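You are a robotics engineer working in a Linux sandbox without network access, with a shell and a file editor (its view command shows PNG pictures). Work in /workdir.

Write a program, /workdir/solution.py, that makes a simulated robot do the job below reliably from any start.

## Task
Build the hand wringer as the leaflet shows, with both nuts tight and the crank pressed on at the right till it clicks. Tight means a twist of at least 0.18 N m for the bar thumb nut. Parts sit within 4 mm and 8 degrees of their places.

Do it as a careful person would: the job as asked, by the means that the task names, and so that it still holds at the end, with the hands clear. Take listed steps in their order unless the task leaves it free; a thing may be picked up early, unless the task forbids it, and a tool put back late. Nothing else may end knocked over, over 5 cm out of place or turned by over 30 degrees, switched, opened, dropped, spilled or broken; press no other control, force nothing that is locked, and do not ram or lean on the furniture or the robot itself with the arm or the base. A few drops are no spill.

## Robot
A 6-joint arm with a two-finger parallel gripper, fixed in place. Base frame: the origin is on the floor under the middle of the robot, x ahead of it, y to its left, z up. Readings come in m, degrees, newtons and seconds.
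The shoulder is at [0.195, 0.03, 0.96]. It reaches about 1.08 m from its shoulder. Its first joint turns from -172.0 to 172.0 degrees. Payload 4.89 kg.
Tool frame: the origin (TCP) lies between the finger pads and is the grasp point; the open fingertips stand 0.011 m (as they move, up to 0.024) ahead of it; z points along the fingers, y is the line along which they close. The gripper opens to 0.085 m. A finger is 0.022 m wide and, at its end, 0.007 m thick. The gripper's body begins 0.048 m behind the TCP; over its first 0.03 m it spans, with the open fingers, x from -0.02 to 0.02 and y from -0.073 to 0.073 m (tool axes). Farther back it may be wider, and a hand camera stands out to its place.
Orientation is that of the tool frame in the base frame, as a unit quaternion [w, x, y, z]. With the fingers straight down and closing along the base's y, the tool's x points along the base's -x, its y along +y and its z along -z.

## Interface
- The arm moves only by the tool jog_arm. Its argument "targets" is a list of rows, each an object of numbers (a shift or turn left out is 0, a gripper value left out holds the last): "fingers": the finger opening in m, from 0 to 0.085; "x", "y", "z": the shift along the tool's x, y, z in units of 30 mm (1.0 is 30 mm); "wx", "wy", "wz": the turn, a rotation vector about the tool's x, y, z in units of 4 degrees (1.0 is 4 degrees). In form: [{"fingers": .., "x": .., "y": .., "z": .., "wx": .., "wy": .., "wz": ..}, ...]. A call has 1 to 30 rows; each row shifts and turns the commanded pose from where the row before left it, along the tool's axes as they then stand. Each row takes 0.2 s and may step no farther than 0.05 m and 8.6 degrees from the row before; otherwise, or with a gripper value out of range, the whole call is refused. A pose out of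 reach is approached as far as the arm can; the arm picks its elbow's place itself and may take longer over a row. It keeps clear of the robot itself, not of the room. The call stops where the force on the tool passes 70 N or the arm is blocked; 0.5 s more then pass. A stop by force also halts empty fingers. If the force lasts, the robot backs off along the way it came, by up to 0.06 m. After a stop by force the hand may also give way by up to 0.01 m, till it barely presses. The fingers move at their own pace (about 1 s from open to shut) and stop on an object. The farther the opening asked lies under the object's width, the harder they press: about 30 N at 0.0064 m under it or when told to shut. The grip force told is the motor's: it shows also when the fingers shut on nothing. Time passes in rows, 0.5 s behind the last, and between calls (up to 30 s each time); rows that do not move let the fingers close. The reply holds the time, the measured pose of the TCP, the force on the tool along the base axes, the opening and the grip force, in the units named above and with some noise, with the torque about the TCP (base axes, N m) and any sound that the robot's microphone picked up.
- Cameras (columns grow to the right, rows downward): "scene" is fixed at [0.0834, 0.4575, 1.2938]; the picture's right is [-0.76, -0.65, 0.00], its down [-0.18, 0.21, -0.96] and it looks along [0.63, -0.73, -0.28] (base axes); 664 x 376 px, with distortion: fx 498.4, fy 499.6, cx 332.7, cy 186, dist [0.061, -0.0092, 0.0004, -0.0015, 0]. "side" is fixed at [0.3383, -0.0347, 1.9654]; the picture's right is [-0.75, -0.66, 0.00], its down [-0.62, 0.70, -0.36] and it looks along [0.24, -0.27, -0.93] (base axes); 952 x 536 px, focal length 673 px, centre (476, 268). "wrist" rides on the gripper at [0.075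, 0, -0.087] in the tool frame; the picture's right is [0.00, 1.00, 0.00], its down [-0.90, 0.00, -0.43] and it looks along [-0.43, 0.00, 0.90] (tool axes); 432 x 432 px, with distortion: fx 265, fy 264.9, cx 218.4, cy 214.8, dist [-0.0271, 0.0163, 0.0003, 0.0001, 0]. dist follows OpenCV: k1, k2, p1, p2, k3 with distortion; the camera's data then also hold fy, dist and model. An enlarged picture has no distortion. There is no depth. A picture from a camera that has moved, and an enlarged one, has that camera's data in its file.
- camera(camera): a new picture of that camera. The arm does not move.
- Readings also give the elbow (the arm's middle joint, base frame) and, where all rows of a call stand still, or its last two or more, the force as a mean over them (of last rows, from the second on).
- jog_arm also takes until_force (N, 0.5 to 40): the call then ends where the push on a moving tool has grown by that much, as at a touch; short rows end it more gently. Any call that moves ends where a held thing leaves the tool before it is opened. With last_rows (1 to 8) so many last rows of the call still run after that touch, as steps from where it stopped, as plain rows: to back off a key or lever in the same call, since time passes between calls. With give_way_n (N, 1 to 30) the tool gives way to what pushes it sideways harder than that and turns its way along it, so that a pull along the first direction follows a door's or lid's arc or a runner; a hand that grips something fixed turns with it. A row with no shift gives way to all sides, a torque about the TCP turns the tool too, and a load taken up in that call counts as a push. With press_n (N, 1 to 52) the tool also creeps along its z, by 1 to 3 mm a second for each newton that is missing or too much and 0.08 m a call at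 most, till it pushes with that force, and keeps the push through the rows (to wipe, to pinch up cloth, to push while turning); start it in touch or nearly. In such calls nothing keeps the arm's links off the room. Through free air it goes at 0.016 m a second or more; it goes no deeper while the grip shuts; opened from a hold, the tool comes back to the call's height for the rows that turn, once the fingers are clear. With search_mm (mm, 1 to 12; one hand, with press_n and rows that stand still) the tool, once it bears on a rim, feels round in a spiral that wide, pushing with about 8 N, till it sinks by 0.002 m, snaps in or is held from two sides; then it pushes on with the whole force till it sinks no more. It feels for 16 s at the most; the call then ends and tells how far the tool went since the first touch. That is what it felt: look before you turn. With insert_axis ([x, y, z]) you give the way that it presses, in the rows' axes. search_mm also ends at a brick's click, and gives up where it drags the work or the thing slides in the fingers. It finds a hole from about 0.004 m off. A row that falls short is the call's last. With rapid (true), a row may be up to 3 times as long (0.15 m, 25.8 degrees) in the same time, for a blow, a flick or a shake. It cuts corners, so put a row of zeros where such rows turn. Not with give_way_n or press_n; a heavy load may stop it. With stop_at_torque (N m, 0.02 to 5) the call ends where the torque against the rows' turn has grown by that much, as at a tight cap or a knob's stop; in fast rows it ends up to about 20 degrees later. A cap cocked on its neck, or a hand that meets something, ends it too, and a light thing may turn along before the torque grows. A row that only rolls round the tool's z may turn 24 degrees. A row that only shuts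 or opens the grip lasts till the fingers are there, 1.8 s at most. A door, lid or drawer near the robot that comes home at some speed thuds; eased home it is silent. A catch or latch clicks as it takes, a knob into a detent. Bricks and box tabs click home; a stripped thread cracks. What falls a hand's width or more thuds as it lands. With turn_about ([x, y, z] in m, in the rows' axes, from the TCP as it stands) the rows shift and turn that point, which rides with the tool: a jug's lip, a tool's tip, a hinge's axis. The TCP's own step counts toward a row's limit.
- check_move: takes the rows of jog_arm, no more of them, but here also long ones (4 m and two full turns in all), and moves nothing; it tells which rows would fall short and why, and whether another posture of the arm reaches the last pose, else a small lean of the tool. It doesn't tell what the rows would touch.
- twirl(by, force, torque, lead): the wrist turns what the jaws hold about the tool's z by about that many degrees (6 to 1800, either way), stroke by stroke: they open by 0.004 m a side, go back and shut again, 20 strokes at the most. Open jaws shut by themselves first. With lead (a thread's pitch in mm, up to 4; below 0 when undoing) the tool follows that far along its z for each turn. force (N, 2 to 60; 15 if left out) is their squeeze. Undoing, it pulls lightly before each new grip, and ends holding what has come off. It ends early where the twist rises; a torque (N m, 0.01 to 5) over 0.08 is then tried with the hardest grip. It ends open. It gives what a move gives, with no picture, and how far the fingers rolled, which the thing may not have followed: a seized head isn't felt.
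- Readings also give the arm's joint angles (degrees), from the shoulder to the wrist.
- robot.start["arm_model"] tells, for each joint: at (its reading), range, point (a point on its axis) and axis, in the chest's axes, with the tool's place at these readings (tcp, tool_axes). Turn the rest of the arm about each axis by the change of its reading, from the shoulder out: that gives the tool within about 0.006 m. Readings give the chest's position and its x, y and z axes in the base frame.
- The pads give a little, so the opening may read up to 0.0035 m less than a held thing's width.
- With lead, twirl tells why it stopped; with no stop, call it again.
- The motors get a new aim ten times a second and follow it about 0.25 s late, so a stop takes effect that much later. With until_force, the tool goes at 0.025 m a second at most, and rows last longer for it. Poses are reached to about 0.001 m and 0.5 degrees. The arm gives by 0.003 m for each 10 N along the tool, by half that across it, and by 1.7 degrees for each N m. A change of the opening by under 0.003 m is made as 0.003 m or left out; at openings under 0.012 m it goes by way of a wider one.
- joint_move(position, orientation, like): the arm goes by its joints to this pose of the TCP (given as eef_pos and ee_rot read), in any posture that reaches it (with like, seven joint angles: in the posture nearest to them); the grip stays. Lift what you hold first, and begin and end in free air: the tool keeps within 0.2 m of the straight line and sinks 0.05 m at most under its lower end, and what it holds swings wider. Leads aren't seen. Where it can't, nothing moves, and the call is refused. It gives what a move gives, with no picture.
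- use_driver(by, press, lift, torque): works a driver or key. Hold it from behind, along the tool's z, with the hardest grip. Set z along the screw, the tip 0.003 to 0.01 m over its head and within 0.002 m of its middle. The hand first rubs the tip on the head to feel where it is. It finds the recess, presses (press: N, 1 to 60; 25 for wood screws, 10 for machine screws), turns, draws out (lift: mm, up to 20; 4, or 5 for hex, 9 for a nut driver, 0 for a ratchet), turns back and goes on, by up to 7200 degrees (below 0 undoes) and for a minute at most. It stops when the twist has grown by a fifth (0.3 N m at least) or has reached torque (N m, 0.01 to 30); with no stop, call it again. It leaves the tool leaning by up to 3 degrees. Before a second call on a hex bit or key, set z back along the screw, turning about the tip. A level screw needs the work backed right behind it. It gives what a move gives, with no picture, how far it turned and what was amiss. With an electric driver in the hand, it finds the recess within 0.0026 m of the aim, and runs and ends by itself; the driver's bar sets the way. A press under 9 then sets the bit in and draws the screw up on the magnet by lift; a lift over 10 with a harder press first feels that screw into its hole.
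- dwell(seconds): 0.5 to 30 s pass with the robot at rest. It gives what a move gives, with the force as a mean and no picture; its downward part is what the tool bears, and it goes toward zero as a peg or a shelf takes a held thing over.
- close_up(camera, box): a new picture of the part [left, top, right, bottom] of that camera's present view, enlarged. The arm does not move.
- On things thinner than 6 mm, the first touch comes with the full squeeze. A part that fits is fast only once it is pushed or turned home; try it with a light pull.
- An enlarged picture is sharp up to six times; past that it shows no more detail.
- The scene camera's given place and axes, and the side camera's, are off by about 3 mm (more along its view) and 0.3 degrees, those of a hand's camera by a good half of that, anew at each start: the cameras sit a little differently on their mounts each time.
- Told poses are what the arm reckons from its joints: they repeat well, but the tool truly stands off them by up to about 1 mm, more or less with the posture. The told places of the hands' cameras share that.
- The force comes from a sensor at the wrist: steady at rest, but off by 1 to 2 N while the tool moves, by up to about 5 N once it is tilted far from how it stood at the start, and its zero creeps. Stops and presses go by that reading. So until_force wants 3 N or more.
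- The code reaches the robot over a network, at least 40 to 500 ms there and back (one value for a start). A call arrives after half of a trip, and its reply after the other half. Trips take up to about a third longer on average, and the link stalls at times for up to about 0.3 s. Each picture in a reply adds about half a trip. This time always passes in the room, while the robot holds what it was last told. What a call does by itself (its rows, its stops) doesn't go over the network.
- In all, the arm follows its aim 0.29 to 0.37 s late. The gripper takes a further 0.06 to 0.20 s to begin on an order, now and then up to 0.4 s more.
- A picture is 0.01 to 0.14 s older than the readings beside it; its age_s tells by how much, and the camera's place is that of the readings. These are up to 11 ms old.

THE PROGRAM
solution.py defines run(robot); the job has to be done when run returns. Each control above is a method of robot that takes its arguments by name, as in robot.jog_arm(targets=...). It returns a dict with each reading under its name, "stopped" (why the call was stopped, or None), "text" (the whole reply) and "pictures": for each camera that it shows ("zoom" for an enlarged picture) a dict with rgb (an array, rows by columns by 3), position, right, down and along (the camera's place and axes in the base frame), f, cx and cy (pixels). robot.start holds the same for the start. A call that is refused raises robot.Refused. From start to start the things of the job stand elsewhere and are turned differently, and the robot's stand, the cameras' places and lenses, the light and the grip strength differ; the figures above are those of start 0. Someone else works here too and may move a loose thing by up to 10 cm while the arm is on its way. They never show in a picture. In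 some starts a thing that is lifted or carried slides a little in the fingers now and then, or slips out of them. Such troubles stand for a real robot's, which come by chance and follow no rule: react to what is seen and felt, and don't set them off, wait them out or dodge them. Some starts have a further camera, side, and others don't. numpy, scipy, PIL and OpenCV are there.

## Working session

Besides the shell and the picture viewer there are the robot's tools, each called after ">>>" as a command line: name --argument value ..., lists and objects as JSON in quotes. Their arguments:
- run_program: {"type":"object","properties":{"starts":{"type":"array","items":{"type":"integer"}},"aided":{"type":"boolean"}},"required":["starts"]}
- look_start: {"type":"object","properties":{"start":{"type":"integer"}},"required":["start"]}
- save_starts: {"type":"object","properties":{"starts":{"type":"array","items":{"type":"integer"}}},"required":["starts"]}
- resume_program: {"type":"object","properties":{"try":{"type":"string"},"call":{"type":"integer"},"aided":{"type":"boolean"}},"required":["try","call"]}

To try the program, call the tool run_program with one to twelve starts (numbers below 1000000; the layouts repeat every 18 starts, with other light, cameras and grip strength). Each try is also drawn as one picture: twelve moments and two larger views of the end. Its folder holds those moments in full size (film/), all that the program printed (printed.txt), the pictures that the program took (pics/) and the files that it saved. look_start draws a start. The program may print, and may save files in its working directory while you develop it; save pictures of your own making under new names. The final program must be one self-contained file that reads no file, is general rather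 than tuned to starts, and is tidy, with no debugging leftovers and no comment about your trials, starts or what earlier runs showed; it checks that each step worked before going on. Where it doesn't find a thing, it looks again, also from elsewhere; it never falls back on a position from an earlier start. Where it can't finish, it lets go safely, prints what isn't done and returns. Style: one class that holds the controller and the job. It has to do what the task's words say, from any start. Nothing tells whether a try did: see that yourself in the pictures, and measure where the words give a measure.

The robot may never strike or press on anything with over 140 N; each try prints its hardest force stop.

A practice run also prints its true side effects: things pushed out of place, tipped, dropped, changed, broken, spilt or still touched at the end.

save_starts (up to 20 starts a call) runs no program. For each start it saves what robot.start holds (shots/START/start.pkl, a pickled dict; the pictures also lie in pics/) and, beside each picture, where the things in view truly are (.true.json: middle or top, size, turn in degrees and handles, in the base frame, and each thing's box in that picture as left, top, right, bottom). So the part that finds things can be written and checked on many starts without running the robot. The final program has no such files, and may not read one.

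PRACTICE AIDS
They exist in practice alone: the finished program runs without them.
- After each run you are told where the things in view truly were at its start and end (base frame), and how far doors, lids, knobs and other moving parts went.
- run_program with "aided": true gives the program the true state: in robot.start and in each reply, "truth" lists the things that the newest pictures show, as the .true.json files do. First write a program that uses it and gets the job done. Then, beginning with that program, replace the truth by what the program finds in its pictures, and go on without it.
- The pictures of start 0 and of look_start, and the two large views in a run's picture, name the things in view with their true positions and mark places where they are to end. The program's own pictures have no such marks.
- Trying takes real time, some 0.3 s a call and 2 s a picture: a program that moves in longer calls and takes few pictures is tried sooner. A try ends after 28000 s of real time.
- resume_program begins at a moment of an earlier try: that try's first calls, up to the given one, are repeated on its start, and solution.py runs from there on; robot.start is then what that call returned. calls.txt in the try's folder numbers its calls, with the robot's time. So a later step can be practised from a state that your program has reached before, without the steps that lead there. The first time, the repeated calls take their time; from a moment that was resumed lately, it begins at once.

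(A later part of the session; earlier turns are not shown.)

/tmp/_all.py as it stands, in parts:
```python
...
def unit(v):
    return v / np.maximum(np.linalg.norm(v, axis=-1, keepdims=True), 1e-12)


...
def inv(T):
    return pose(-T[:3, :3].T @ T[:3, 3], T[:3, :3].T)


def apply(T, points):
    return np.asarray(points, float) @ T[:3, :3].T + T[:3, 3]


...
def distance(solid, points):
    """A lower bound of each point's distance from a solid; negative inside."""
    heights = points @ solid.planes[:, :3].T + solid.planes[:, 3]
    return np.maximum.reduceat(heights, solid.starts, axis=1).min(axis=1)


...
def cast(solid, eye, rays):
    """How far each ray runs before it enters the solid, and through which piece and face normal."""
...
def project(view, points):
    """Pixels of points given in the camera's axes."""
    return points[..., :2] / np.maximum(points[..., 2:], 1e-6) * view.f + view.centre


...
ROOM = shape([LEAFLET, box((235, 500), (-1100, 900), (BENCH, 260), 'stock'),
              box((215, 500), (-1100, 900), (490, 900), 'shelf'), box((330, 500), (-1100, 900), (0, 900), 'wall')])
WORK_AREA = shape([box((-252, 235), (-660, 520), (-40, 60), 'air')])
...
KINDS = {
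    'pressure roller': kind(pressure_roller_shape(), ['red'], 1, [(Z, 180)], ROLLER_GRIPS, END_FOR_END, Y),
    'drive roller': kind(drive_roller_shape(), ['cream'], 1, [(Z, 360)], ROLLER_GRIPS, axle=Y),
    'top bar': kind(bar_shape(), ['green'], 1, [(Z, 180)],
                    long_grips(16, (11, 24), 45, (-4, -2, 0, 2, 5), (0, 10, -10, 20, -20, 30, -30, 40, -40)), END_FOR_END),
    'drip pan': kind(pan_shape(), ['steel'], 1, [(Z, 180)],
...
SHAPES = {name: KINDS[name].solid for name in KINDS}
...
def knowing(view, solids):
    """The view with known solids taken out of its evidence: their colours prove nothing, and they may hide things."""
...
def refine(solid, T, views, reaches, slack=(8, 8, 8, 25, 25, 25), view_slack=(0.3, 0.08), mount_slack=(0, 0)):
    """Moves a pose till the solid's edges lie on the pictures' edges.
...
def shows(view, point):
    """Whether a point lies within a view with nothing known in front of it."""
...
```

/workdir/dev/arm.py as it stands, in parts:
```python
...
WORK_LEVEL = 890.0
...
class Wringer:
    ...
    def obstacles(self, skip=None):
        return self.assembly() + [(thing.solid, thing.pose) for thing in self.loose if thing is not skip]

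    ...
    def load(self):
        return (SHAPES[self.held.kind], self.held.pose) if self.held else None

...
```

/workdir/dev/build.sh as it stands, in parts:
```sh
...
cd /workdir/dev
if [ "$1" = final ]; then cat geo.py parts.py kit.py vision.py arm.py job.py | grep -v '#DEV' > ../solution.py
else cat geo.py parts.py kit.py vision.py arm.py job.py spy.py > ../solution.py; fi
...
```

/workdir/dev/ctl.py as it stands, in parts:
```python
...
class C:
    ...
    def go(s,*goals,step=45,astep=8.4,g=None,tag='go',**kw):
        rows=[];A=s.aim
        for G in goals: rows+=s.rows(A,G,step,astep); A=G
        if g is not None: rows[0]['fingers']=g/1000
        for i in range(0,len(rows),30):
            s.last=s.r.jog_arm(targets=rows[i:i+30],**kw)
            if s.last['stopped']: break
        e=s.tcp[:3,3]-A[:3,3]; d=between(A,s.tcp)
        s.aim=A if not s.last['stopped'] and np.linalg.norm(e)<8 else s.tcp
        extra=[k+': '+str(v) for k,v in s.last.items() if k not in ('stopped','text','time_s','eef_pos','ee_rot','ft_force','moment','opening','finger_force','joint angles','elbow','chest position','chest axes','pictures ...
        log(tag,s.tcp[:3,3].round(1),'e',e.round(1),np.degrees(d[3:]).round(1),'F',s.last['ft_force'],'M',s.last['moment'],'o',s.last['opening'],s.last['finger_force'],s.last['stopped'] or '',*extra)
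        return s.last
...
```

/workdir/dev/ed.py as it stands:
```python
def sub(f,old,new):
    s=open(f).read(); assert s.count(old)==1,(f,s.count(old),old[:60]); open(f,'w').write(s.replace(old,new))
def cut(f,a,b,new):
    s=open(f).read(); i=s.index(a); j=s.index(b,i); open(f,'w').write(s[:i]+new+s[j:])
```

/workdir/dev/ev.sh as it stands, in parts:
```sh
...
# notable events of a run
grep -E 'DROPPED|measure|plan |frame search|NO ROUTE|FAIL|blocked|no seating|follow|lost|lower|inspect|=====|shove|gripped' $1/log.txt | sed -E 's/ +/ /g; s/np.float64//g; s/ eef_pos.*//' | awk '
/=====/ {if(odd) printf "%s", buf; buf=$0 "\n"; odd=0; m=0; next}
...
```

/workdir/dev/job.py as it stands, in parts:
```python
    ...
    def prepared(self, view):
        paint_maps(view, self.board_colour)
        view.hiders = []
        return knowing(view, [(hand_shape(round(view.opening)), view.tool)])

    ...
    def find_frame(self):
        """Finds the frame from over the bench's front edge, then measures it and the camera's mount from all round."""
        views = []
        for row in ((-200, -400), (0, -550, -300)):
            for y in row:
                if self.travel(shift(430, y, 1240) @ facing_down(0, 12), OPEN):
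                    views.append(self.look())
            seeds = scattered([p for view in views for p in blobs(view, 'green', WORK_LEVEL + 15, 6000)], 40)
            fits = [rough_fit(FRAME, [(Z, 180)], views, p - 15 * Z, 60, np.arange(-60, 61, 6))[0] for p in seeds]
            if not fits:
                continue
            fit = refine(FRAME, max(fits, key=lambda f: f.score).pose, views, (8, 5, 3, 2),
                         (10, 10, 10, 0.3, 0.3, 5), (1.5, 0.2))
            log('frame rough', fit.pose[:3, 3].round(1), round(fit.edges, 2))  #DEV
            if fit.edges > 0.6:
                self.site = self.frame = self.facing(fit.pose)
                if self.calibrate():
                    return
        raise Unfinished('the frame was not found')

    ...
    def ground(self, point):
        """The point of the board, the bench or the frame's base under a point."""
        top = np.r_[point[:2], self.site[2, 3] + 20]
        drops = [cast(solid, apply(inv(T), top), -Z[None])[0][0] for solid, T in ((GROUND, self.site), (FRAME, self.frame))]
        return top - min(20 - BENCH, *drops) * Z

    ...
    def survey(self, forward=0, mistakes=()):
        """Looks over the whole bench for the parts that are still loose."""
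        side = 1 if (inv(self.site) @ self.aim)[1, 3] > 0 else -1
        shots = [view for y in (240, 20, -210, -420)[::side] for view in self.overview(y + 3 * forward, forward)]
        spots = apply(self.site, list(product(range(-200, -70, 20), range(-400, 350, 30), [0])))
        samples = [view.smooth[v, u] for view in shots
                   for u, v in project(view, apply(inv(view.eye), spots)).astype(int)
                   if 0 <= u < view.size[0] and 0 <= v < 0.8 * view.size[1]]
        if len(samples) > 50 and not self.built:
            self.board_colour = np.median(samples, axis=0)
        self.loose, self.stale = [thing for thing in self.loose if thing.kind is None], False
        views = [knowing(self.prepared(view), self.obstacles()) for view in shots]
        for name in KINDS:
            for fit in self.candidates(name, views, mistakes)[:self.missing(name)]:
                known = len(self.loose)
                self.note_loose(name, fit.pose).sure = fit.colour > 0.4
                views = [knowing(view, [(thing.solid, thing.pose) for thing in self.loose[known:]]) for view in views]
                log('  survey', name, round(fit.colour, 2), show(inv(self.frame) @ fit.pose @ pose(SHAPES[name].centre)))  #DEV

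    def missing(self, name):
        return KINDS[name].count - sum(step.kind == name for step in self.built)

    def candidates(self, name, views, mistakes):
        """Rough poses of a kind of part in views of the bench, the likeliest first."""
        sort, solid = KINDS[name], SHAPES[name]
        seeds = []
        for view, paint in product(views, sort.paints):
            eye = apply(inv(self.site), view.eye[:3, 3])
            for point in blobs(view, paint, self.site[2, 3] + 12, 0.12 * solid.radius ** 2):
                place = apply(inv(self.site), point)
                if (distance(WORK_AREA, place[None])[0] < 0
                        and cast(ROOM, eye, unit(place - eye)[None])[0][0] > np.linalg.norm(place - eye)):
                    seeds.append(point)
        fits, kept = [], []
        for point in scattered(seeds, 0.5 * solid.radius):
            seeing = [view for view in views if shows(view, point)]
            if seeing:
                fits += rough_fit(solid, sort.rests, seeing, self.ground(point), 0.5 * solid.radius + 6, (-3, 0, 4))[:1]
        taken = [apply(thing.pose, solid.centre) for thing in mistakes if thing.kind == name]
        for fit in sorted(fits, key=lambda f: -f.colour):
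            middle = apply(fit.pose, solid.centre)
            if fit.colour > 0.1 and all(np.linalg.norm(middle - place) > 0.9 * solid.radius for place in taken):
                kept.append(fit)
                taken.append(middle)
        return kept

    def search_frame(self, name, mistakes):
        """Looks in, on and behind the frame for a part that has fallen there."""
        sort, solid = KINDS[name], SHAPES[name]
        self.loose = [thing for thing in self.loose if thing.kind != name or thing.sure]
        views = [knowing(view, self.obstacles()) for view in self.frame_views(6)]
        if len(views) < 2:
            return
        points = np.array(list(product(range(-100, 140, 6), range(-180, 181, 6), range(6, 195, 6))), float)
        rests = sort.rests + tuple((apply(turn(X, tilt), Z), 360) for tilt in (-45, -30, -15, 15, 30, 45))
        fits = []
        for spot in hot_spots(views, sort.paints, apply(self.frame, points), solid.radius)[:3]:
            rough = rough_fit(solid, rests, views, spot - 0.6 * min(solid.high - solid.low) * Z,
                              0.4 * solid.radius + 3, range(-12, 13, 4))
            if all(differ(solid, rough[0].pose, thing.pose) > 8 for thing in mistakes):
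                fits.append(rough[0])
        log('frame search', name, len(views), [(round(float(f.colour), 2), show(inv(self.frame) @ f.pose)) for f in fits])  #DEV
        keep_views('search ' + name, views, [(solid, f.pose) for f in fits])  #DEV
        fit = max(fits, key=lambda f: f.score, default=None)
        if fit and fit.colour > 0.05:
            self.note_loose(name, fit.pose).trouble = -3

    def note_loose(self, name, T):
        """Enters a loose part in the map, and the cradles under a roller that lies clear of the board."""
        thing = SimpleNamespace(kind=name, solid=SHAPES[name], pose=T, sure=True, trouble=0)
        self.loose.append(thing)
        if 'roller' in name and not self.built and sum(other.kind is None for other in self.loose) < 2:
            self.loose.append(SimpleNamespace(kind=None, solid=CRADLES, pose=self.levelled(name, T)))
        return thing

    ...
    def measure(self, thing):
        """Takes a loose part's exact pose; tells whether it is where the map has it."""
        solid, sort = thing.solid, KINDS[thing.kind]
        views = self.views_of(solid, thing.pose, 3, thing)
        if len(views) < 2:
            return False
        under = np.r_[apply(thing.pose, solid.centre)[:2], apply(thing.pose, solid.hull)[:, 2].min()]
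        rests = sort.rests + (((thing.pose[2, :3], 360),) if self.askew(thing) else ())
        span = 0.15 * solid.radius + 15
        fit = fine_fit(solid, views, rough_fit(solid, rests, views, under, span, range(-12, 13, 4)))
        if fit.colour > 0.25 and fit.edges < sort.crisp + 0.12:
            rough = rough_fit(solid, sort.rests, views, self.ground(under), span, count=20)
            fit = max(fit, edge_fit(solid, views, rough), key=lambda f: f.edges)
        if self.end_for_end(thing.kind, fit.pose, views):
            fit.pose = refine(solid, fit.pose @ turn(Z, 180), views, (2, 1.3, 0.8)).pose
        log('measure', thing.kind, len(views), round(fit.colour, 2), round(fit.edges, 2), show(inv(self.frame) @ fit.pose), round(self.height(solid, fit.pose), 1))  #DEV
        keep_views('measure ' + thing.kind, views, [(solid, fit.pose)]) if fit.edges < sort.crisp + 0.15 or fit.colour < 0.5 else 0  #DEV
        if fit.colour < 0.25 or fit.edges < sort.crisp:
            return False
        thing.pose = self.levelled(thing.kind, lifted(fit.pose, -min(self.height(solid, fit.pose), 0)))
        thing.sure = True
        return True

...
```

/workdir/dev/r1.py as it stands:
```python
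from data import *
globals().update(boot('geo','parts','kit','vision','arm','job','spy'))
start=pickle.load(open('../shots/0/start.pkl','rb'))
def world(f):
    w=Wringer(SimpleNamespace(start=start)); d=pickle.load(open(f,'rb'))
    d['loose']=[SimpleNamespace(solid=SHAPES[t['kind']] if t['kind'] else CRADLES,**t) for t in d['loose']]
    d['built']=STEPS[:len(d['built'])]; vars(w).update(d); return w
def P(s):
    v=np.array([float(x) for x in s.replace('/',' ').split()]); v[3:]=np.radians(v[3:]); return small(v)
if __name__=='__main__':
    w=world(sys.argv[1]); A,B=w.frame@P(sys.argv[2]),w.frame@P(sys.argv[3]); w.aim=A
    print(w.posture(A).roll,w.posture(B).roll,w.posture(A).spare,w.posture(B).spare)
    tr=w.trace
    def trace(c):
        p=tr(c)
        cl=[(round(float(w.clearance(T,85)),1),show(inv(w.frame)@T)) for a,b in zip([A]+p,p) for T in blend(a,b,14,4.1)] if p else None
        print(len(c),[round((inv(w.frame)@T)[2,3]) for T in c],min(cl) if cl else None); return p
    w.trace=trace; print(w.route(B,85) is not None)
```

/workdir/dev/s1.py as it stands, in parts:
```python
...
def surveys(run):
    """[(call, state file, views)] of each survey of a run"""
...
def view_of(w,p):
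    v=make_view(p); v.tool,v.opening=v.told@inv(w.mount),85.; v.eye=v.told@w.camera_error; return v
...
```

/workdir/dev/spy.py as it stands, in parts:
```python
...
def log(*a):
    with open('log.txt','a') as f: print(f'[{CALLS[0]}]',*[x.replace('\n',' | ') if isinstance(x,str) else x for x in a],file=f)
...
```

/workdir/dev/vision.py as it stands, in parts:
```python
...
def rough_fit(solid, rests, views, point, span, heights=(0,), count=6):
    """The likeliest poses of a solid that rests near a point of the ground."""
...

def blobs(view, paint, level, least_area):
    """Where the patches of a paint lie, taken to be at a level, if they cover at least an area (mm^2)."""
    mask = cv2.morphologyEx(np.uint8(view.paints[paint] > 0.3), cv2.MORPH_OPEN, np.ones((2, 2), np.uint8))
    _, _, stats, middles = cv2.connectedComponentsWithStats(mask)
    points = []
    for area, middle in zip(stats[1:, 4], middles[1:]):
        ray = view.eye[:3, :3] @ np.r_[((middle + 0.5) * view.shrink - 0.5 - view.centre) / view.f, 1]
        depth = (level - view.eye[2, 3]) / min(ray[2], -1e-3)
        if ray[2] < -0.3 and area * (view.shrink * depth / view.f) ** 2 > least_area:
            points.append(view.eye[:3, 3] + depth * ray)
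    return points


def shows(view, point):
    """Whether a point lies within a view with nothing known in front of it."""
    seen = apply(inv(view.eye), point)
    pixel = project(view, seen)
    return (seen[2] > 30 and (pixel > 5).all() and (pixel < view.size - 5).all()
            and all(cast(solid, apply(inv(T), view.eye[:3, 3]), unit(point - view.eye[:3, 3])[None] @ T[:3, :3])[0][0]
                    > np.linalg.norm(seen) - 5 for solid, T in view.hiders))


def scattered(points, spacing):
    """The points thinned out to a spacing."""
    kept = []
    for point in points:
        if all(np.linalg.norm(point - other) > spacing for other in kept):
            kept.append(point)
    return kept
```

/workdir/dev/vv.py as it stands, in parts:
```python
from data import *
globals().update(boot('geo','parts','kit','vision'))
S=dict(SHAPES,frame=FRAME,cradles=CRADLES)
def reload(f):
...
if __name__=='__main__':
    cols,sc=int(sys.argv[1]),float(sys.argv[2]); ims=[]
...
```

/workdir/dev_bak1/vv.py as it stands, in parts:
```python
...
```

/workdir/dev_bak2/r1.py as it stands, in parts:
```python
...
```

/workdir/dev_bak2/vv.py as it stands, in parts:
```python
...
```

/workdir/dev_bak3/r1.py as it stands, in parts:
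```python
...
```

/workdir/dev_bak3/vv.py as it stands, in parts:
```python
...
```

View /workdir/my/a.png

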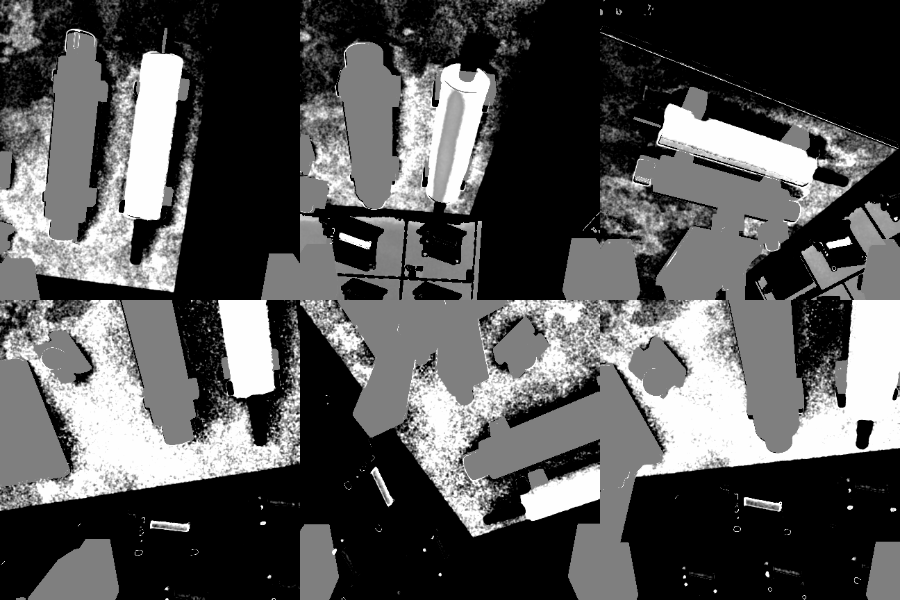

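```bash
cd /workdir/dev; export OMP_NUM_THREADS=1; cat > s3.py <<'E'
from s1 import *
from multiprocessing import Pool
G['log']=lambda *a:0
def one(a):
    run,c,st,ps=a; w=world(st); shots=[view_of(w,p) for p in ps]; t=time.time()
    if not w.built:
        spots = apply(w.site, list(product(range(-200, -70, 20), range(-400, 350, 30), [0])))
        w.board_colour=np.median([view.smooth[v, u] for view in shots for u, v in project(view, apply(inv(view.eye), spots)).astype(int) if 0 <= u < view.size[0] and 0 <= v < 0.8 * view.size[1]],0)
    w.loose=[t_ for t_ in w.loose if t_.kind is None]
    views=[knowing(w.prepared(v),w.obstacles()) for v in shots]; rows=[]
    for name in KINDS:
        if not w.missing(name): continue
        cs=w.candidates(name,views,())[:4]; r=[]
        for f in cs:
            mid=apply(f.pose,SHAPES[name].centre); seeing=[v for v in views if shows(v,mid)]
            e=refine(SHAPES[name],f.pose,seeing,(4,3,2,1.3),(5,5,3,5,5,8),(0.7,0.15))
            r.append((round(float(f.colour),2),round(float(e.edges),2),int(e.count),tuple(int(x) for x in apply(inv(w.frame),mid)[:2])))
        rows.append((name,w.missing(name),r))
        for f in cs[:w.missing(name)]:
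            k=len(w.loose); w.note_loose(name,f.pose); views=[knowing(v,[(t_.solid,t_.pose) for t_ in w.loose[k:]]) for v in views]
    return run[8:],c,len(ps),round(time.time()-t),rows
if __name__=='__main__':
    jobs=[(run,)+s for run in sorted(glob.glob('../runs/01[57]*')+glob.glob('../runs/023*')) for s in surveys(run)]
    print(len(jobs))
    with Pool(2) as p: res=p.map(one,jobs,1)
    pickle.dump(res,open('/tmp/s3.pkl','wb'))
E
timeout 570 python s3.py; python - <<'E'
import pickle,numpy as np
res=pickle.load(open('/tmp/s3.pkl','rb'))
print([r[3] for r in res]); print([r[2] for r in res])
top={};rest={}
for run,c,n,t,rows in res:
    for name,m,r in rows:
        top.setdefault(name,[]).extend((x,run,c) for x in r[:m]); rest.setdefault(name,[]).extend((x,run,c) for x in r[m:])
for k in top:
    a=np.array([x[0][:2] for x in top[k]]); b=np.array([x[0][:2] for x in rest[k]]+[(0,0)])
    print(k,len(a),'top col',np.percentile(a[:,0],[0,10,50]).round(2),'edges',np.percentile(a[:,1],[0,10,50]).round(2),'| rest',len(b)-1,np.percentile(b[:,0],[50,90,100]).round(2),np.percentile(b[:,1],[50,90,100]).round(2))
E
```

```text
55
[8, 1, 11, 6, 7, 1, 5, 1, 0, 6, 6, 2, 1, 1, 6, 0, 1, 1, 3, 3, 0, 1, 0, 0, 3, 1, 1, 0, 1, 1, 6, 1, 0, 3, 0, 6, 0, 5, 8, 1, 3, 2, 1, 5, 1, 0, 0, 6, 0, 0, 5, 1, 7, 5, 2]
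[5, 2, 4, 4, 5, 1, 4, 3, 1, 4, 4, 1, 3, 3, 4, 1, 1, 4, 2, 2, 1, 1, 1, 3, 4, 1, 3, 1, 3, 1, 4, 1, 1, 3, 1, 4, 1, 4, 4, 1, 5, 1, 1, 4, 4, 1, 0, 5, 1, 1, 4, 2, 4, 7, 2]
pressure roller 19 top col [0.48 0.69 0.75] edges [0.   0.92 0.93] | rest 0 [0. 0. 0.] [0. 0. 0.]
drive roller 22 top col [0.24 0.27 0.52] edges [0.   0.14 0.78] | rest 5 [0.21 0.34 0.34] [0.16 0.42 0.63]
top bar 8 top col [0.42 0.6  0.75] edges [0.   0.46 0.86] | rest 0 [0. 0. 0.] [0. 0. 0.]
drip pan 17 top col [0.48 0.51 0.65] edges [0.54 0.65 0.77] | rest 3 [0.26 0.28 0.28] [0.12 0.19 0.21]
crank 24 top col [0.15 0.42 0.56] edges [0.   0.05 0.84] | rest 1 [0.2  0.35 0.39] [0. 0. 0.]
pressure block 64 top col [0.12 0.19 0.56] edges [0.   0.21 0.87] | rest 43 [0.14 0.65 0.73] [0.14 0.38 0.91]
bearing block 37 top col [0.11 0.59 0.81] edges [0.17 0.4  0.87] | rest 3 [0.11 0.11 0.11] [0. 0. 0.]
thumb nut 50 top col [0.12 0.26 0.64] edges [0.   0.   0.78] | rest 16 [0.16 0.2  0.23] [0. 0. 0.]
```

```bash
cd /workdir/dev; export OMP_NUM_THREADS=1; python - <<'E'
from ed import *
cut('vision.py','def blobs(','def shows(','''def blobs(view, paint, level, size):
    """Where a thing of some size may lie at a level: in the middle of a patch of its paint, or all over a big one."""
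    mask = cv2.morphologyEx(np.uint8(view.paints[paint] > 0.3), cv2.MORPH_OPEN, np.ones((2, 2), np.uint8))
    _, _, stats, middles = cv2.connectedComponentsWithStats(mask)
    cells = max(1, round(view.size[0] * (view.eye[2, 3] - level) / view.f / size))
    shares = cv2.resize(np.float32(mask), (cells, cells), interpolation=cv2.INTER_AREA)
    covered = [(np.inf, (cell[::-1] + 0.5) * len(mask) / cells) for cell in np.argwhere(shares > 0.55)]
    points = []
    for area, middle in list(zip(stats[1:, 4], middles[1:])) + covered:
        ray = view.eye[:3, :3] @ np.r_[((middle + 0.5) * view.shrink - 0.5 - view.centre) / view.f, 1]
        depth = (level - view.eye[2, 3]) / min(ray[2], -1e-3)
        if ray[2] < -0.3 and area * (view.shrink * depth / view.f) ** 2 > 0.12 * size ** 2:
            points.append(view.eye[:3, 3] + depth * ray)
    return points


''')
sub('job.py',"blobs(view, 'green', WORK_LEVEL + 15, 6000)","blobs(view, 'green', WORK_LEVEL + 15, 220)")
cut('job.py','    def candidates(','    def search_frame(','''    def candidates(self, name, views, seeds, mistakes):
        """Rough poses of a kind of part in views of the bench, the likeliest first; seeds are further places to try."""
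        sort, solid = KINDS[name], SHAPES[name]
        for view, paint in product(views, sort.paints):
            eye = apply(inv(self.site), view.eye[:3, 3])
            for point in blobs(view, paint, self.site[2, 3] + 12, solid.radius):
                place = apply(inv(self.site), point)
                if (distance(WORK_AREA, place[None])[0] < 0
                        and cast(ROOM, eye, unit(place - eye)[None])[0][0] > np.linalg.norm(place - eye)):
                    seeds = seeds + [point]
        fits, kept = [], []
        for point in scattered(seeds, 0.5 * solid.radius):
            seeing = [view for view in views if shows(view, point)]
            if seeing:
                fit = rough_fit(solid, sort.rests, seeing, self.ground(point), 0.5 * solid.radius + 6, (-3, 0, 4))[0]
                if fit.colour > 0.05:
                    edges = refine(solid, fit.pose, seeing, (4, 3, 2, 1.3), (5, 5, 3, 5, 5, 8), (0.7, 0.15)).edges
                    fits.append(SimpleNamespace(pose=fit.pose, score=fit.colour + edges))
        taken = [apply(thing.pose, solid.centre) for thing in mistakes if thing.kind == name]
        for fit in sorted(fits, key=lambda f: -f.score):
            middle = apply(fit.pose, solid.centre)
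            if fit.score > 0.3 and all(np.linalg.norm(middle - place) > 0.9 * solid.radius for place in taken):
                kept.append(fit)
                taken.append(middle)
        return kept

''')
sub('job.py','''        self.loose, self.stale = [thing for thing in self.loose if thing.kind is None], False
''','''        before = self.loose
        self.loose, self.stale = [thing for thing in before if thing.kind is None], False
''')
sub('job.py','''        for name in KINDS:
            for fit in self.candidates(name, views, mistakes)[:self.missing(name)]:
                known = len(self.loose)
                self.note_loose(name, fit.pose).sure = fit.colour > 0.4
''','''        for name in filter(self.missing, KINDS):
            seeds = [apply(thing.pose, thing.solid.centre) for thing in before if thing.kind == name]
            for fit in self.candidates(name, views, seeds, mistakes)[:self.missing(name)]:
                known = len(self.loose)
                self.note_loose(name, fit.pose).sure = fit.score > 0.85
''')
sub('job.py',"log('  survey', name, round(fit.colour, 2)","log('  survey', name, round(fit.score, 2)")
sub('job.py',"""        if fit.colour > 0.25 and fit.edges < sort.crisp + 0.12:""","""        if fit.colour > 0.15 and fit.edges < sort.crisp + 0.12:""")
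sub('job.py',"""        if fit.colour < 0.25 or fit.edges < sort.crisp:""","""        if fit.edges < sort.crisp + max(0.25 - fit.colour, 0) / 2:""")
E
cat > s3.py <<'E'
from s1 import *
from multiprocessing import Pool
G['log']=lambda *a:0
def one(a):
    run,c,st,ps=a; w=world(st); shots=[view_of(w,p) for p in ps]; t=time.time()
    if not w.built:
        spots = apply(w.site, list(product(range(-200, -70, 20), range(-400, 350, 30), [0])))
        w.board_colour=np.median([view.smooth[v, u] for view in shots for u, v in project(view, apply(inv(view.eye), spots)).astype(int) if 0 <= u < view.size[0] and 0 <= v < 0.8 * view.size[1]],0)
    w.loose=[t_ for t_ in w.loose if t_.kind is None]
    views=[knowing(w.prepared(v),w.obstacles()) for v in shots]; rows=[]
    for name in filter(w.missing,KINDS):
        cs=w.candidates(name,views,[],())[:4]
        rows.append((name,w.missing(name),[(round(float(f.score),2),tuple(int(x) for x in apply(inv(w.frame)@f.pose,SHAPES[name].centre)[:2])) for f in cs]))
        for f in cs[:w.missing(name)]:
            k=len(w.loose); w.note_loose(name,f.pose); views=[knowing(v,[(t_.solid,t_.pose) for t_ in w.loose[k:]]) for v in views]
    return run[8:],c,len(ps),round(time.time()-t),rows
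if __name__=='__main__':
    jobs=[(run,)+s for run in sorted(glob.glob('../runs/01[57]*')+glob.glob('../runs/023*')) for s in surveys(run) if len(s[2])>3]
    with Pool(2) as p: res=p.map(one,jobs,1)
    for run,c,n,t,rows in res:
        print(run,c,n,t,'s',[r for name,m,r in rows if name=='drive roller'],[(name[:9],[x[0] for x in r]) for name,m,r in rows if name!='drive roller' and (any(x[0]<1 for x in r[:m]) or any(x[0]>.6 for x in r[m:]))])
E
timeout 570 python s3.py
```

```text
015_start36 24 5 8 s [[(1.07, (-84, 321))]] [('drip pan', [1.09, 0.67, 0.46, 0.43]), ('pressure ', [1.49, 1.47, 0.7, 0.6]), ('bearing b', [1.72, 1.64, 0.8])]
015_start37 26 4 10 s [[(1.35, (-84, 320)), (0.49, (49, 217))]] [('pressure ', [1.34, 1.33, 0.9, 0.66]), ('bearing b', [1.75, 1.17, 0.9])]
015_start38 26 4 6 s [[(1.33, (-84, 320))]] [('pressure ', [1.5, 1.22, 0.84, 0.6]), ('bearing b', [1.78, 1.6, 0.78])]
015_start40 26 5 7 s [[(1.33, (-84, 320))]] [('pressure ', [1.54, 1.4, 0.76, 0.62]), ('bearing b', [1.73, 1.66, 0.83])]
015_start48 26 4 5 s [[(1.28, (-84, 319))]] [('pressure ', [1.44, 1.32, 0.75, 0.61]), ('bearing b', [1.8, 1.75, 0.89])]
015_start50 26 4 6 s [[(1.29, (-86, 319))]] [('pressure ', [1.35, 1.35, 0.73, 0.62]), ('bearing b', [1.72, 1.71, 0.85])]
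017_start39 26 4 6 s [[(1.32, (-84, 320))]] [('pressure ', [1.47, 1.39, 0.68, 0.5]), ('bearing b', [1.72, 1.57, 0.88])]
017_start44 26 4 6 s [[(1.4, (-84, 320))]] [('pressure ', [1.51, 1.47, 0.65, 0.42]), ('bearing b', [1.65, 1.65, 0.88])]
017_start44 278 4 1 s [[]] []
017_start47 26 4 3 s [[]] [('pressure ', [0.98])]
017_start49 26 4 7 s [[(1.31, (-85, 320))]] [('pressure ', [1.56, 1.46, 0.74, 0.72]), ('bearing b', [1.73, 1.66, 0.94])]
023_start51 26 4 7 s [[(1.31, (-85, 320))]] [('pressure ', [1.46, 1.37, 0.7]), ('bearing b', [1.73, 1.6, 0.87])]
023_start52 26 4 6 s [[(1.32, (-86, 319))]] [('pressure ', [1.55, 1.47, 0.82, 0.66]), ('bearing b', [1.8, 1.69, 0.86, 0.74])]
023_start53 26 4 9 s [[(1.29, (-85, 319))]] [('pressure ', [1.51, 1.38, 0.8, 0.51]), ('bearing b', [1.75, 1.66, 0.89, 0.49])]
023_start53 194 5 4 s [[]] [('pressure ', [1.11, 0.99, 0.9, 0.79])]
023_start57 26 4 6 s [[(1.32, (-84, 320))]] [('pressure ', [1.46, 1.38, 0.78, 0.41]), ('bearing b', [1.68, 1.61, 0.9])]
023_start57 339 4 1 s [] []
023_start58 26 5 6 s [[(1.33, (-85, 321))]] [('pressure ', [1.51, 1.39, 0.67, 0.62]), ('bearing b', [1.73, 1.63, 0.89])]
023_start65 26 4 7 s [[(1.36, (-84, 320))]] [('pressure ', [1.57, 1.46, 0.96, 0.36]), ('bearing b', [1.65, 1.64, 0.9])]
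023_start65 179 4 7 s [[(1.22, (-66, 320))]] []
023_start65 209 7 6 s [[(1.42, (-60, 321))]] [('thumb nut', [1.59, 1.58, 0.64])]
```

```bash
cd /workdir; cat > dev/lg.sh <<'E'
#!/bin/bash
# lg.sh RUN FROM TO [WIDTH]
awk -v a=$2 -v b=$3 '{n=substr($1,2)+0; if(n>=a&&n<=b) print}' /workdir/runs/$1/log.txt | sed -E 's/ +/ /g; s/np.float64//g' | cut -c1-${4:-220}
E
chmod +x dev/lg.sh; dev/lg.sh 023_start51 32 57; dev/lg.sh 023_start51 88 105;  dev/lg.sh 023_start51 158 184; ls runs/023_start51/v0[45]*
```

```text
[32] measure drip pan 3 0.59 0.73 (-151.9 37.9 -1.7 / 0.0 0.0 -0.2) -1.7
[32] plan False 64.3
[35] last look 0.69 476 (-0.3 -1.2 -0.7 / -0.2 -0.4 -0.1) grip (0.0 -23.0 18.9 / 127.3 127.3 0.0) 85
[38] gripped 80.0 [-1.2 0.5 1.3]
[42] held [0.76, 0.51, 0.7, 0.52, 0.41] 703 (0.3 -0.6 1.1 / -0.1 -0.4 -0.1) 80.0
[46] held [0.77] 711 (-0.1 1.6 -4.6 / -3.3 0.1 -0.1) 80.0
[46] line up 0.0 0 (0.0 0.0 0.0 / 0.0 0.0 0.0) error (0.1 -1.9 5.1 / 3.5 -0.3 0.1) lag (0.1 -0.0 0.5 / 0.2 -0.1 0.0)
[49] held [0.77] 711 (0.0 0.1 0.1 / -0.1 -0.2 0.0) 80.0
[49] line up 0.0 0 (0.0 0.0 0.0 / 0.0 0.0 0.0) error (-0.5 0.3 0.5 / -0.0 0.0 -0.2) lag (-0.4 0.6 1.0 / 0.3 0.1 -0.1)
[55] level -0.5 -0.6
[57] lower drip pan (0, 0) drop 0 short 39.3 [-1.2 0.8 0.3] [-0.2, -0.21, -0.07] True
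[94] held [0.67, 0.59, 0.59, 0.47, 0.66] 743 (0.4 0.8 -3.4 / -2.7 -0.4 0.2) 80.0
[94] line up 0.0 0 (0.0 0.0 0.0 / 0.0 0.0 0.0) error (-1.0 -1.7 2.8 / 3.1 0.4 -0.0) lag (1.0 0.5 -0.6 / -0.0 -0.4 0.2)
[97] held [0.64] 812 (-0.2 -0.4 -0.2 / -0.6 -0.5 0.2) 80.0
[97] line up 0.0 0 (0.0 0.0 0.0 / 0.0 0.0 0.0) error (-0.2 0.3 0.1 / 0.6 0.5 -0.3) lag (0.7 0.7 -0.6 / -0.1 -0.3 -0.0)
[103] level 0.6 -1.6
[105] lower drip pan (0, 0) drop 0 short 40.4 [-0.1 0.3 1.2] [0.23, 0.08, 0.06] True
[158] measure drip pan 3 0.56 0.78 (-82.0 -245.6 -0.3 / 0.2 0.1 159.7) -0.6
[158] plan False 288.6
[161] last look 0.62 477 (0.1 0.0 -0.7 / 0.4 0.2 -0.1) grip (0.0 23.0 18.9 / 127.3 -127.3 0.0) 85
[164] gripped 80.0 [-0.3 0.3 -0.3]
[168] held [0.7, 0.6, 0.49, 0.48, 0.43] 713 (-0.3 -1.7 0.9 / -0.2 0.5 -0.0) 80.0
[172] held [0.78] 721 (-0.0 -0.1 -0.0 / -0.1 -0.0 0.0) 80.0
[172] line up 0.0 0 (0.0 0.0 0.0 / 0.0 0.0 0.0) error (1.4 0.3 0.2 / 0.3 0.3 -0.2) lag (0.1 1.5 0.3 / 0.3 0.2 -0.2)
[175] held [0.78] 724 (-0.0 -0.3 0.0 / -0.0 -0.1 -0.0) 80.0
[175] line up 0.0 0 (0.0 0.0 0.0 / 0.0 0.0 0.0) error (0.3 -0.1 0.0 / -0.2 -0.1 0.0) lag (-0.3 1.2 0.2 / -0.1 -0.0 -0.1)
[181] level 0.2 2.5
[184] lower drip pan (0, 0) drop 0 short 1.3 [-0.5 0.3 -1.3] [-0.11, -0.1, 0.02] True
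runs/023_start51/v042_1_held_drip_pan.pkl
runs/023_start51/v042_2_held_drip_pan.pkl
runs/023_start51/v046_3_drip_pan.pkl
runs/023_start51/v046_4_drip_pan.pkl
runs/023_start51/v049_5_drip_pan.pkl
runs/023_start51/v049_6_drip_pan.pkl
```

```bash
cd /workdir; sed -i 's/fit.score > 0.85/fit.score > 0.95/' dev/job.py; dev/lg.sh 023_start58 32 116 170 | grep -v "line up"; echo; dev/lg.sh 023_start57 491 560 230 | sed -E 's/eef_pos: //; s/ft_force: //; s/finger_force//'
```

```text
[32] measure drip pan 3 0.73 0.76 (-157.9 -49.7 -0.2 / 0.7 0.1 134.8) -0.9
[32] plan False 48.6
[35] last look 0.64 442 (-0.3 0.3 -0.6 / -0.3 -0.3 -0.1) grip (0.0 23.0 18.9 / 127.3 -127.3 0.0) 85
[38] gripped 80.0 [-0.9 0.7 0.4]
[42] held [0.72, 0.67, 0.67, 0.28, 0.3] 728 (-0.2 1.7 -0.9 / -1.1 0.4 0.2) 80.0
[42] no seating
[42] no seating
[45] put down (0.2 -0.1 -2.1 / 0.1 0.3 0.2) [-0.4 0. -1.5]
[55] follow frame [0.86, 0.84] (0.1 0.2 -0.2 / -0.0 -0.0 -0.0)
[61] measure drip pan 3 0.72 0.76 (-52.3 -208.1 -1.3 / 0.1 -0.3 39.7) -1.7
[61] plan False 95.9
[64] last look 0.65 470 (-0.0 0.9 -1.0 / -0.7 0.8 -0.2) grip (0.0 -23.0 18.9 / 127.3 127.3 0.0) 85
[67] gripped 80.0 [-1.1 0.8 1.9]
[71] held [0.63, 0.64, 0.57, 0.53, 0.45] 713 (-0.1 -2.8 -0.8 / 0.4 0.2 -0.0) 80.0
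[71] no seating
[71] no seating
[74] put down (-0.9 -0.1 -1.1 / -0.1 -0.1 0.0) [-0.7 0.2 -1.2]
[84] follow frame [0.86, 0.84] (-0.1 0.2 -0.1 / -0.0 -0.0 0.0)
[90] measure drip pan 3 0.63 0.73 (-50.2 -207.7 0.4 / 0.0 -0.8 0.0) -0.5
[90] plan False 139.8
[93] last look 0.62 481 (-0.3 0.2 -1.5 / -1.2 0.8 -0.0) grip (0.0 -23.0 18.9 / 127.3 127.3 0.0) 85
[96] gripped 80.0 [-1.6 0.6 4.6]
[100] held [0.75, 0.42, 0.76, 0.52, 0.5] 742 (-0.0 1.5 0.4 / 0.3 0.3 -0.3) 80.0
[104] held [0.75] 730 (-0.0 -2.3 -0.2 / -0.0 0.2 0.1) 80.0
[107] held [0.75] 723 (-0.0 -0.1 0.1 / -0.0 0.1 -0.0) 80.0
[113] level 0.4 -0.5
[116] lower drip pan (0, 0) drop 0 short 5.9 [-0.5 0. -1.6] [-0.07, -0.08, 0.02] True

[491] measure crank 3 0.8 0.87 (-162.8 -248.1 -0.3 / -64.2 -77.1 77.2) -0.3
[491] plan False 1136.0
[494] last look 0.93 165 (-0.4 0.7 -0.7 / -0.5 -0.2 0.1) grip (0.0 -27.8 10.0 / -90.7 -90.7 -52.4) 38
[497] gripped 24.1 [ 1.2 0.7 -0.5]
[500] held [0.41, 0.89, 0.9, 0.89, 0.45] 123 (-0.0 8.8 0.9 / -0.8 0.1 -0.0) 24.1
[500] no seating
[500] no seating
[503] put down (0.8 0.0 0.6 / -0.0 -0.0 0.3) [-0.2 -0.7 0. ]
[513] follow frame [0.88, 0.85] (-0.2 0.1 -0.0 / -0.0 -0.0 -0.0)
[519] measure crank 3 0.8 0.91 (-132.6 -222.6 -0.2 / -89.0 15.6 -16.1) -0.3
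[519] plan False 1187.9
[522] last look 0.93 166 (0.8 0.4 -0.2 / -0.3 0.2 0.1) grip (0.0 -27.8 10.0 / -90.7 -90.7 -52.4) 38
[525] gripped 24.1 [0. 0.1 0. ]
[528] held [0.84, 0.84, 0.82, 0.57, 0.6] 109 (-0.1 1.1 -1.2 / -0.5 0.3 0.0) 24.1
[531] held [0.86] 116 (-0.1 -0.7 1.9 / 0.7 -0.5 0.1) 24.1
[531] line up 0.89 160 (0.5 -0.5 -0.5 / 0.0 -0.0 0.0) error (1.0 0.1 -3.1 / -0.8 0.3 -0.2) lag (0.6 -0.3 -0.3 / 0.2 0.1 0.1)
[533] held [0.89] 116 (0.0 -0.1 0.3 / 0.1 0.1 0.1) 24.1
[533] line up 0.88 166 (0.4 -0.6 -0.6 / 0.0 -0.0 -0.0) error (-0.1 -0.1 -0.7 / 0.1 -0.1 0.1) lag (0.9 -0.4 -0.2 / -0.1 -0.2 0.1)
[535] held [0.88] 113 (0.0 0.0 -0.0 / 0.0 0.0 0.0) 24.1
[535] line up 0.88 169 (0.3 -0.6 -0.5 / 0.0 -0.0 0.0) error (0.6 0.6 -0.3 / -0.3 -0.1 0.1) lag (0.5 -1.0 -0.8 / -0.0 0.3 0.3)
[537] held [0.89] 113 (-0.0 0.0 -0.0 / -0.0 -0.0 0.0) 24.1
[537] line up 0.91 170 (0.4 -0.5 -0.4 / 0.0 -0.0 0.0) error (-0.1 0.3 0.0 / 0.1 0.1 -0.3) lag (0.6 -0.1 -0.6 / 0.3 -0.1 -0.1)
[539] crank touch 17.9 [0.6005, -0.4058, 0.9704] | [4.9, -0.5, 1.2] | moment: [-0.21, 0.33, 0.61] | opening: 0.0241 | : 37.9 | stopped in row 7: the force on the tool changed by as much as was asked;
[542] crank touch 17.2 [0.6003, -0.4051, 0.9715] | [4.0, -0.5, 2.1] | moment: [-0.27, 0.28, 0.47] | opening: 0.0241 | : 38.1 | stopped in row 7: the force on the tool changed by as much as was asked;
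[545] crank touch 18.0 [0.6004, -0.4059, 0.9676] | [4.1, -0.3, 1.3] | moment: [-0.24, 0.31, 0.56] | opening: 0.0241 | : 37.7 | stopped in row 7: the force on the tool changed by as much as was asked;
[548] crank touch 16.7 [0.6015, -0.4046, 0.97] | [3.7, 0.0, 1.7] | moment: [-0.29, 0.28, 0.47] | opening: 0.0241 | : 38.0 | stopped in row 8: the force on the tool changed by as much as was asked; th
[551] crank touch 17.1 [0.5994, -0.405, 0.9698] | [3.8, -0.8, 1.6] | moment: [-0.23, 0.26, 0.47] | opening: 0.0241 | : 37.6 | stopped in row 8: the force on the tool changed by as much as was asked; 
[554] crank touch 16.2 [0.6003, -0.4041, 0.9715] | [3.8, -0.2, 2.2] | moment: [-0.14, 0.27, 0.48] | opening: 0.0241 | : 37.5 | stopped in row 8: the force on the tool changed by as much as was asked;
[557] crank touch 16.9 [0.5999, -0.4048, 0.9676] | [3.8, -1.3, 1.3] | moment: [-0.24, 0.27, 0.45] | opening: 0.0241 | : 37.7 | stopped in row 8: the force on the tool changed by as much as was asked;
[560] crank touch 17.0 [0.6019, -0.4049, 0.9711] | [3.8, -0.8, 1.3] | moment: [-0.17, 0.28, 0.49] | opening: 0.0241 | : 37.5 | stopped in row 7: the force on the tool changed by as much as was asked;
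```

```bash
cd /workdir; dev/lg.sh 023_start57 561 688 150 | sed -E 's/eef_pos: //; s/ft_force: //; s/finger_force//; s/\| moment.*//' ; ls runs/023_start57/ | grep crank; cd dev; export OMP_NUM_THREADS=1; python vv.py 3 1 ../runs/023_start57/v5{28,31,37}*.pkl ../runs/023_start57/v6[67]*crank.pkl
```

```text
[563] crank touch 17.1 [0.5993, -0.405, 0.968] | [3.9, -1.3, 1.8] 
[566] crank touch 17.1 [0.6013, -0.405, 0.9689] | [4.1, -1.5, 1.4] 
[569] crank touch 15.9 [0.5995, -0.4038, 0.9722] | [4.6, -0.3, 2.1] 
[574] held [0.52, 0.63, 0.41, 0.4, 0.62] 116 (-0.2 3.6 -13.3 / -1.6 5.4 -0.1) 24.1
[574] line up 0.88 171 (0.4 -0.4 -0.4 / 0.0 -0.0 0.0) error (0.0 -4.4 12.6 / 2.0 -5.7 0.1) lag (0.3 -0.6 -0.1 / 0.1 -0.4 0.3)
[576] held [0.63] 127 (-0.2 -0.4 1.2 / -0.7 -0.2 -0.1) 24.1
[576] line up 0.86 155 (0.5 -0.6 -0.6 / 0.0 -0.0 0.0) error (0.5 0.2 -1.7 / 0.6 -0.1 0.1) lag (0.6 -0.5 -0.2 / 0.2 -0.1 0.4)
[578] held [0.64] 125 (-0.1 -0.1 0.5 / 0.1 -0.1 -0.0) 24.1
[578] line up 0.87 153 (0.6 -0.5 -0.4 / 0.0 -0.0 0.0) error (-0.4 0.4 -0.7 / -0.0 0.3 0.2) lag (0.6 -0.1 -0.4 / -0.1 -0.3 0.1)
[580] held [0.63] 125 (0.0 -0.1 0.1 / 0.1 0.0 0.0) 24.1
[580] line up 0.88 154 (0.5 -0.5 -0.4 / 0.0 -0.0 0.0) error (0.0 -0.7 0.3 / -0.1 0.2 -0.3) lag (0.4 -0.4 0.7 / 0.2 -0.2 -0.1)
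[582] crank touch 14.2 [0.5994, -0.406, 0.9812] | [3.9, -2.4, 1.6] 
[585] crank touch 14.2 [0.5987, -0.406, 0.9815] | [4.7, -0.7, 1.5] 
[588] crank touch 14.2 [0.5992, -0.406, 0.9794] | [4.6, -1.0, 1.5] 
[591] crank touch 14.3 [0.6005, -0.4061, 0.9801] | [3.7, -0.5, 1.2] 
[594] crank touch 14.2 [0.5983, -0.406, 0.9817] | [4.2, -0.2, 0.2] 
[597] crank touch 14.4 [0.5989, -0.4062, 0.9815] | [4.1, -1.3, 1.5] 
[600] crank touch 14.1 [0.599, -0.4059, 0.9788] | [4.9, -1.1, 0.8] 
[603] crank touch 14.2 [0.6, -0.406, 0.982] | [3.6, -0.6, 0.1] 
[606] crank touch 14.0 [0.5982, -0.4058, 0.9795] | [4.5, -1.1, 1.3] 
[609] crank touch 14.1 [0.6005, -0.4059, 0.9799] | [3.8, -1.5, 1.2] 
[612] crank touch 14.2 [0.5976, -0.406, 0.9822] | [3.9, -0.8, 1.7] 
[617] put down (1.1 0.8 2.4 / -0.2 -0.1 -0.3) [-0.4 0.3 -1.2]
[627] follow frame [0.88, 0.84] (-0.1 0.1 -0.0 / -0.0 -0.0 -0.0)
[633] measure crank 3 0.79 0.9 (-129.5 -215.4 0.0 / -89.1 15.3 -15.8) -0.0
[633] plan False 1363.0
[636] last look 0.92 166 (0.8 0.6 -0.1 / -0.4 0.2 0.1) grip (0.0 -27.8 10.0 / -90.7 -90.7 -52.4) 38
[639] gripped 24.1 [-0.6 0.1 -0.2]
[641] !! jog_arm [0.473, -0.4558, 0.9589] | [-0.4, -0.1, -1.5] 
[641] lost [0.473, -0.4558, 0.9589] | [-0.4, -0.1, -1.5] 
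[653] survey crank 0.74 (-134.5 -225.8 25.0 / -89.0 15.7 -15.9)
[659] measure crank 3 0.78 0.91 (-126.8 -204.1 -0.0 / -89.1 14.7 -15.1) -0.1
[659] plan False 1406.3
[662] last look 0.92 166 (0.8 0.4 -0.2 / -0.4 0.2 0.1) grip (0.0 -27.8 10.0 / -90.7 -90.7 -52.4) 38
[665] gripped 24.1 [-0.8 0.9 -0.7]
[668] held [0.84, 0.85, 0.8, 0.54, 0.64] 109 (-0.0 0.8 -0.7 / -0.5 -0.6 -0.0) 24.1
[671] held [0.88] 105 (-0.1 -0.9 2.8 / 3.6 -2.4 0.1) 24.1
[671] line up 0.86 160 (0.6 -0.5 -0.5 / 0.0 -0.0 0.0) error (1.3 0.3 -2.8 / -3.4 2.3 0.1) lag (-0.5 -0.8 0.2 / -0.1 -0.2 0.2)
[673] held [0.87] 103 (0.1 -0.1 0.1 / 0.0 0.0 -0.1) 24.1
[673] line up 0.89 170 (0.4 -0.3 -0.5 / 0.0 -0.0 0.0) error (-0.3 -0.3 -0.1 / -0.3 -0.4 -0.1) lag (-0.2 -0.4 0.6 / 0.3 0.1 0.3)
[675] crank touch 1.3 [0.6007, -0.3882, 0.9719] | [3.9, -1.3, 1.7] 
[676] crank push 1.3 [0.6005, -0.3882, 0.9718] | [4.7, -2.9, 3.6] 
[677] crank push 0.8 [0.6005, -0.3877, 0.972] | [4.1, -7.1, 3.7] 
[678] !! jog_arm [0.6004, -0.3875, 0.9724] | [4.8, -10.7, 3.7] 
[678] crank push 0.6 [0.6004, -0.3875, 0.9724] | [4.8, -10.7, 3.7] 
[687] inspect crank 3 0.83 395 (0.1 -0.6 -0.0 / -0.1 0.5 -0.4) 0.9
v480_59_held_crank.pkl
v500_60_held_crank.pkl
v528_61_held_crank.pkl
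v531_62_crank.pkl
v533_63_crank.pkl
v535_64_crank.pkl
v537_65_crank.pkl
v574_66_held_crank.pkl
v574_67_crank.pkl
v576_68_crank.pkl
v578_69_crank.pkl
v580_70_crank.pkl
v668_71_held_crank.pkl
v671_72_crank.pkl
v673_73_crank.pkl
```

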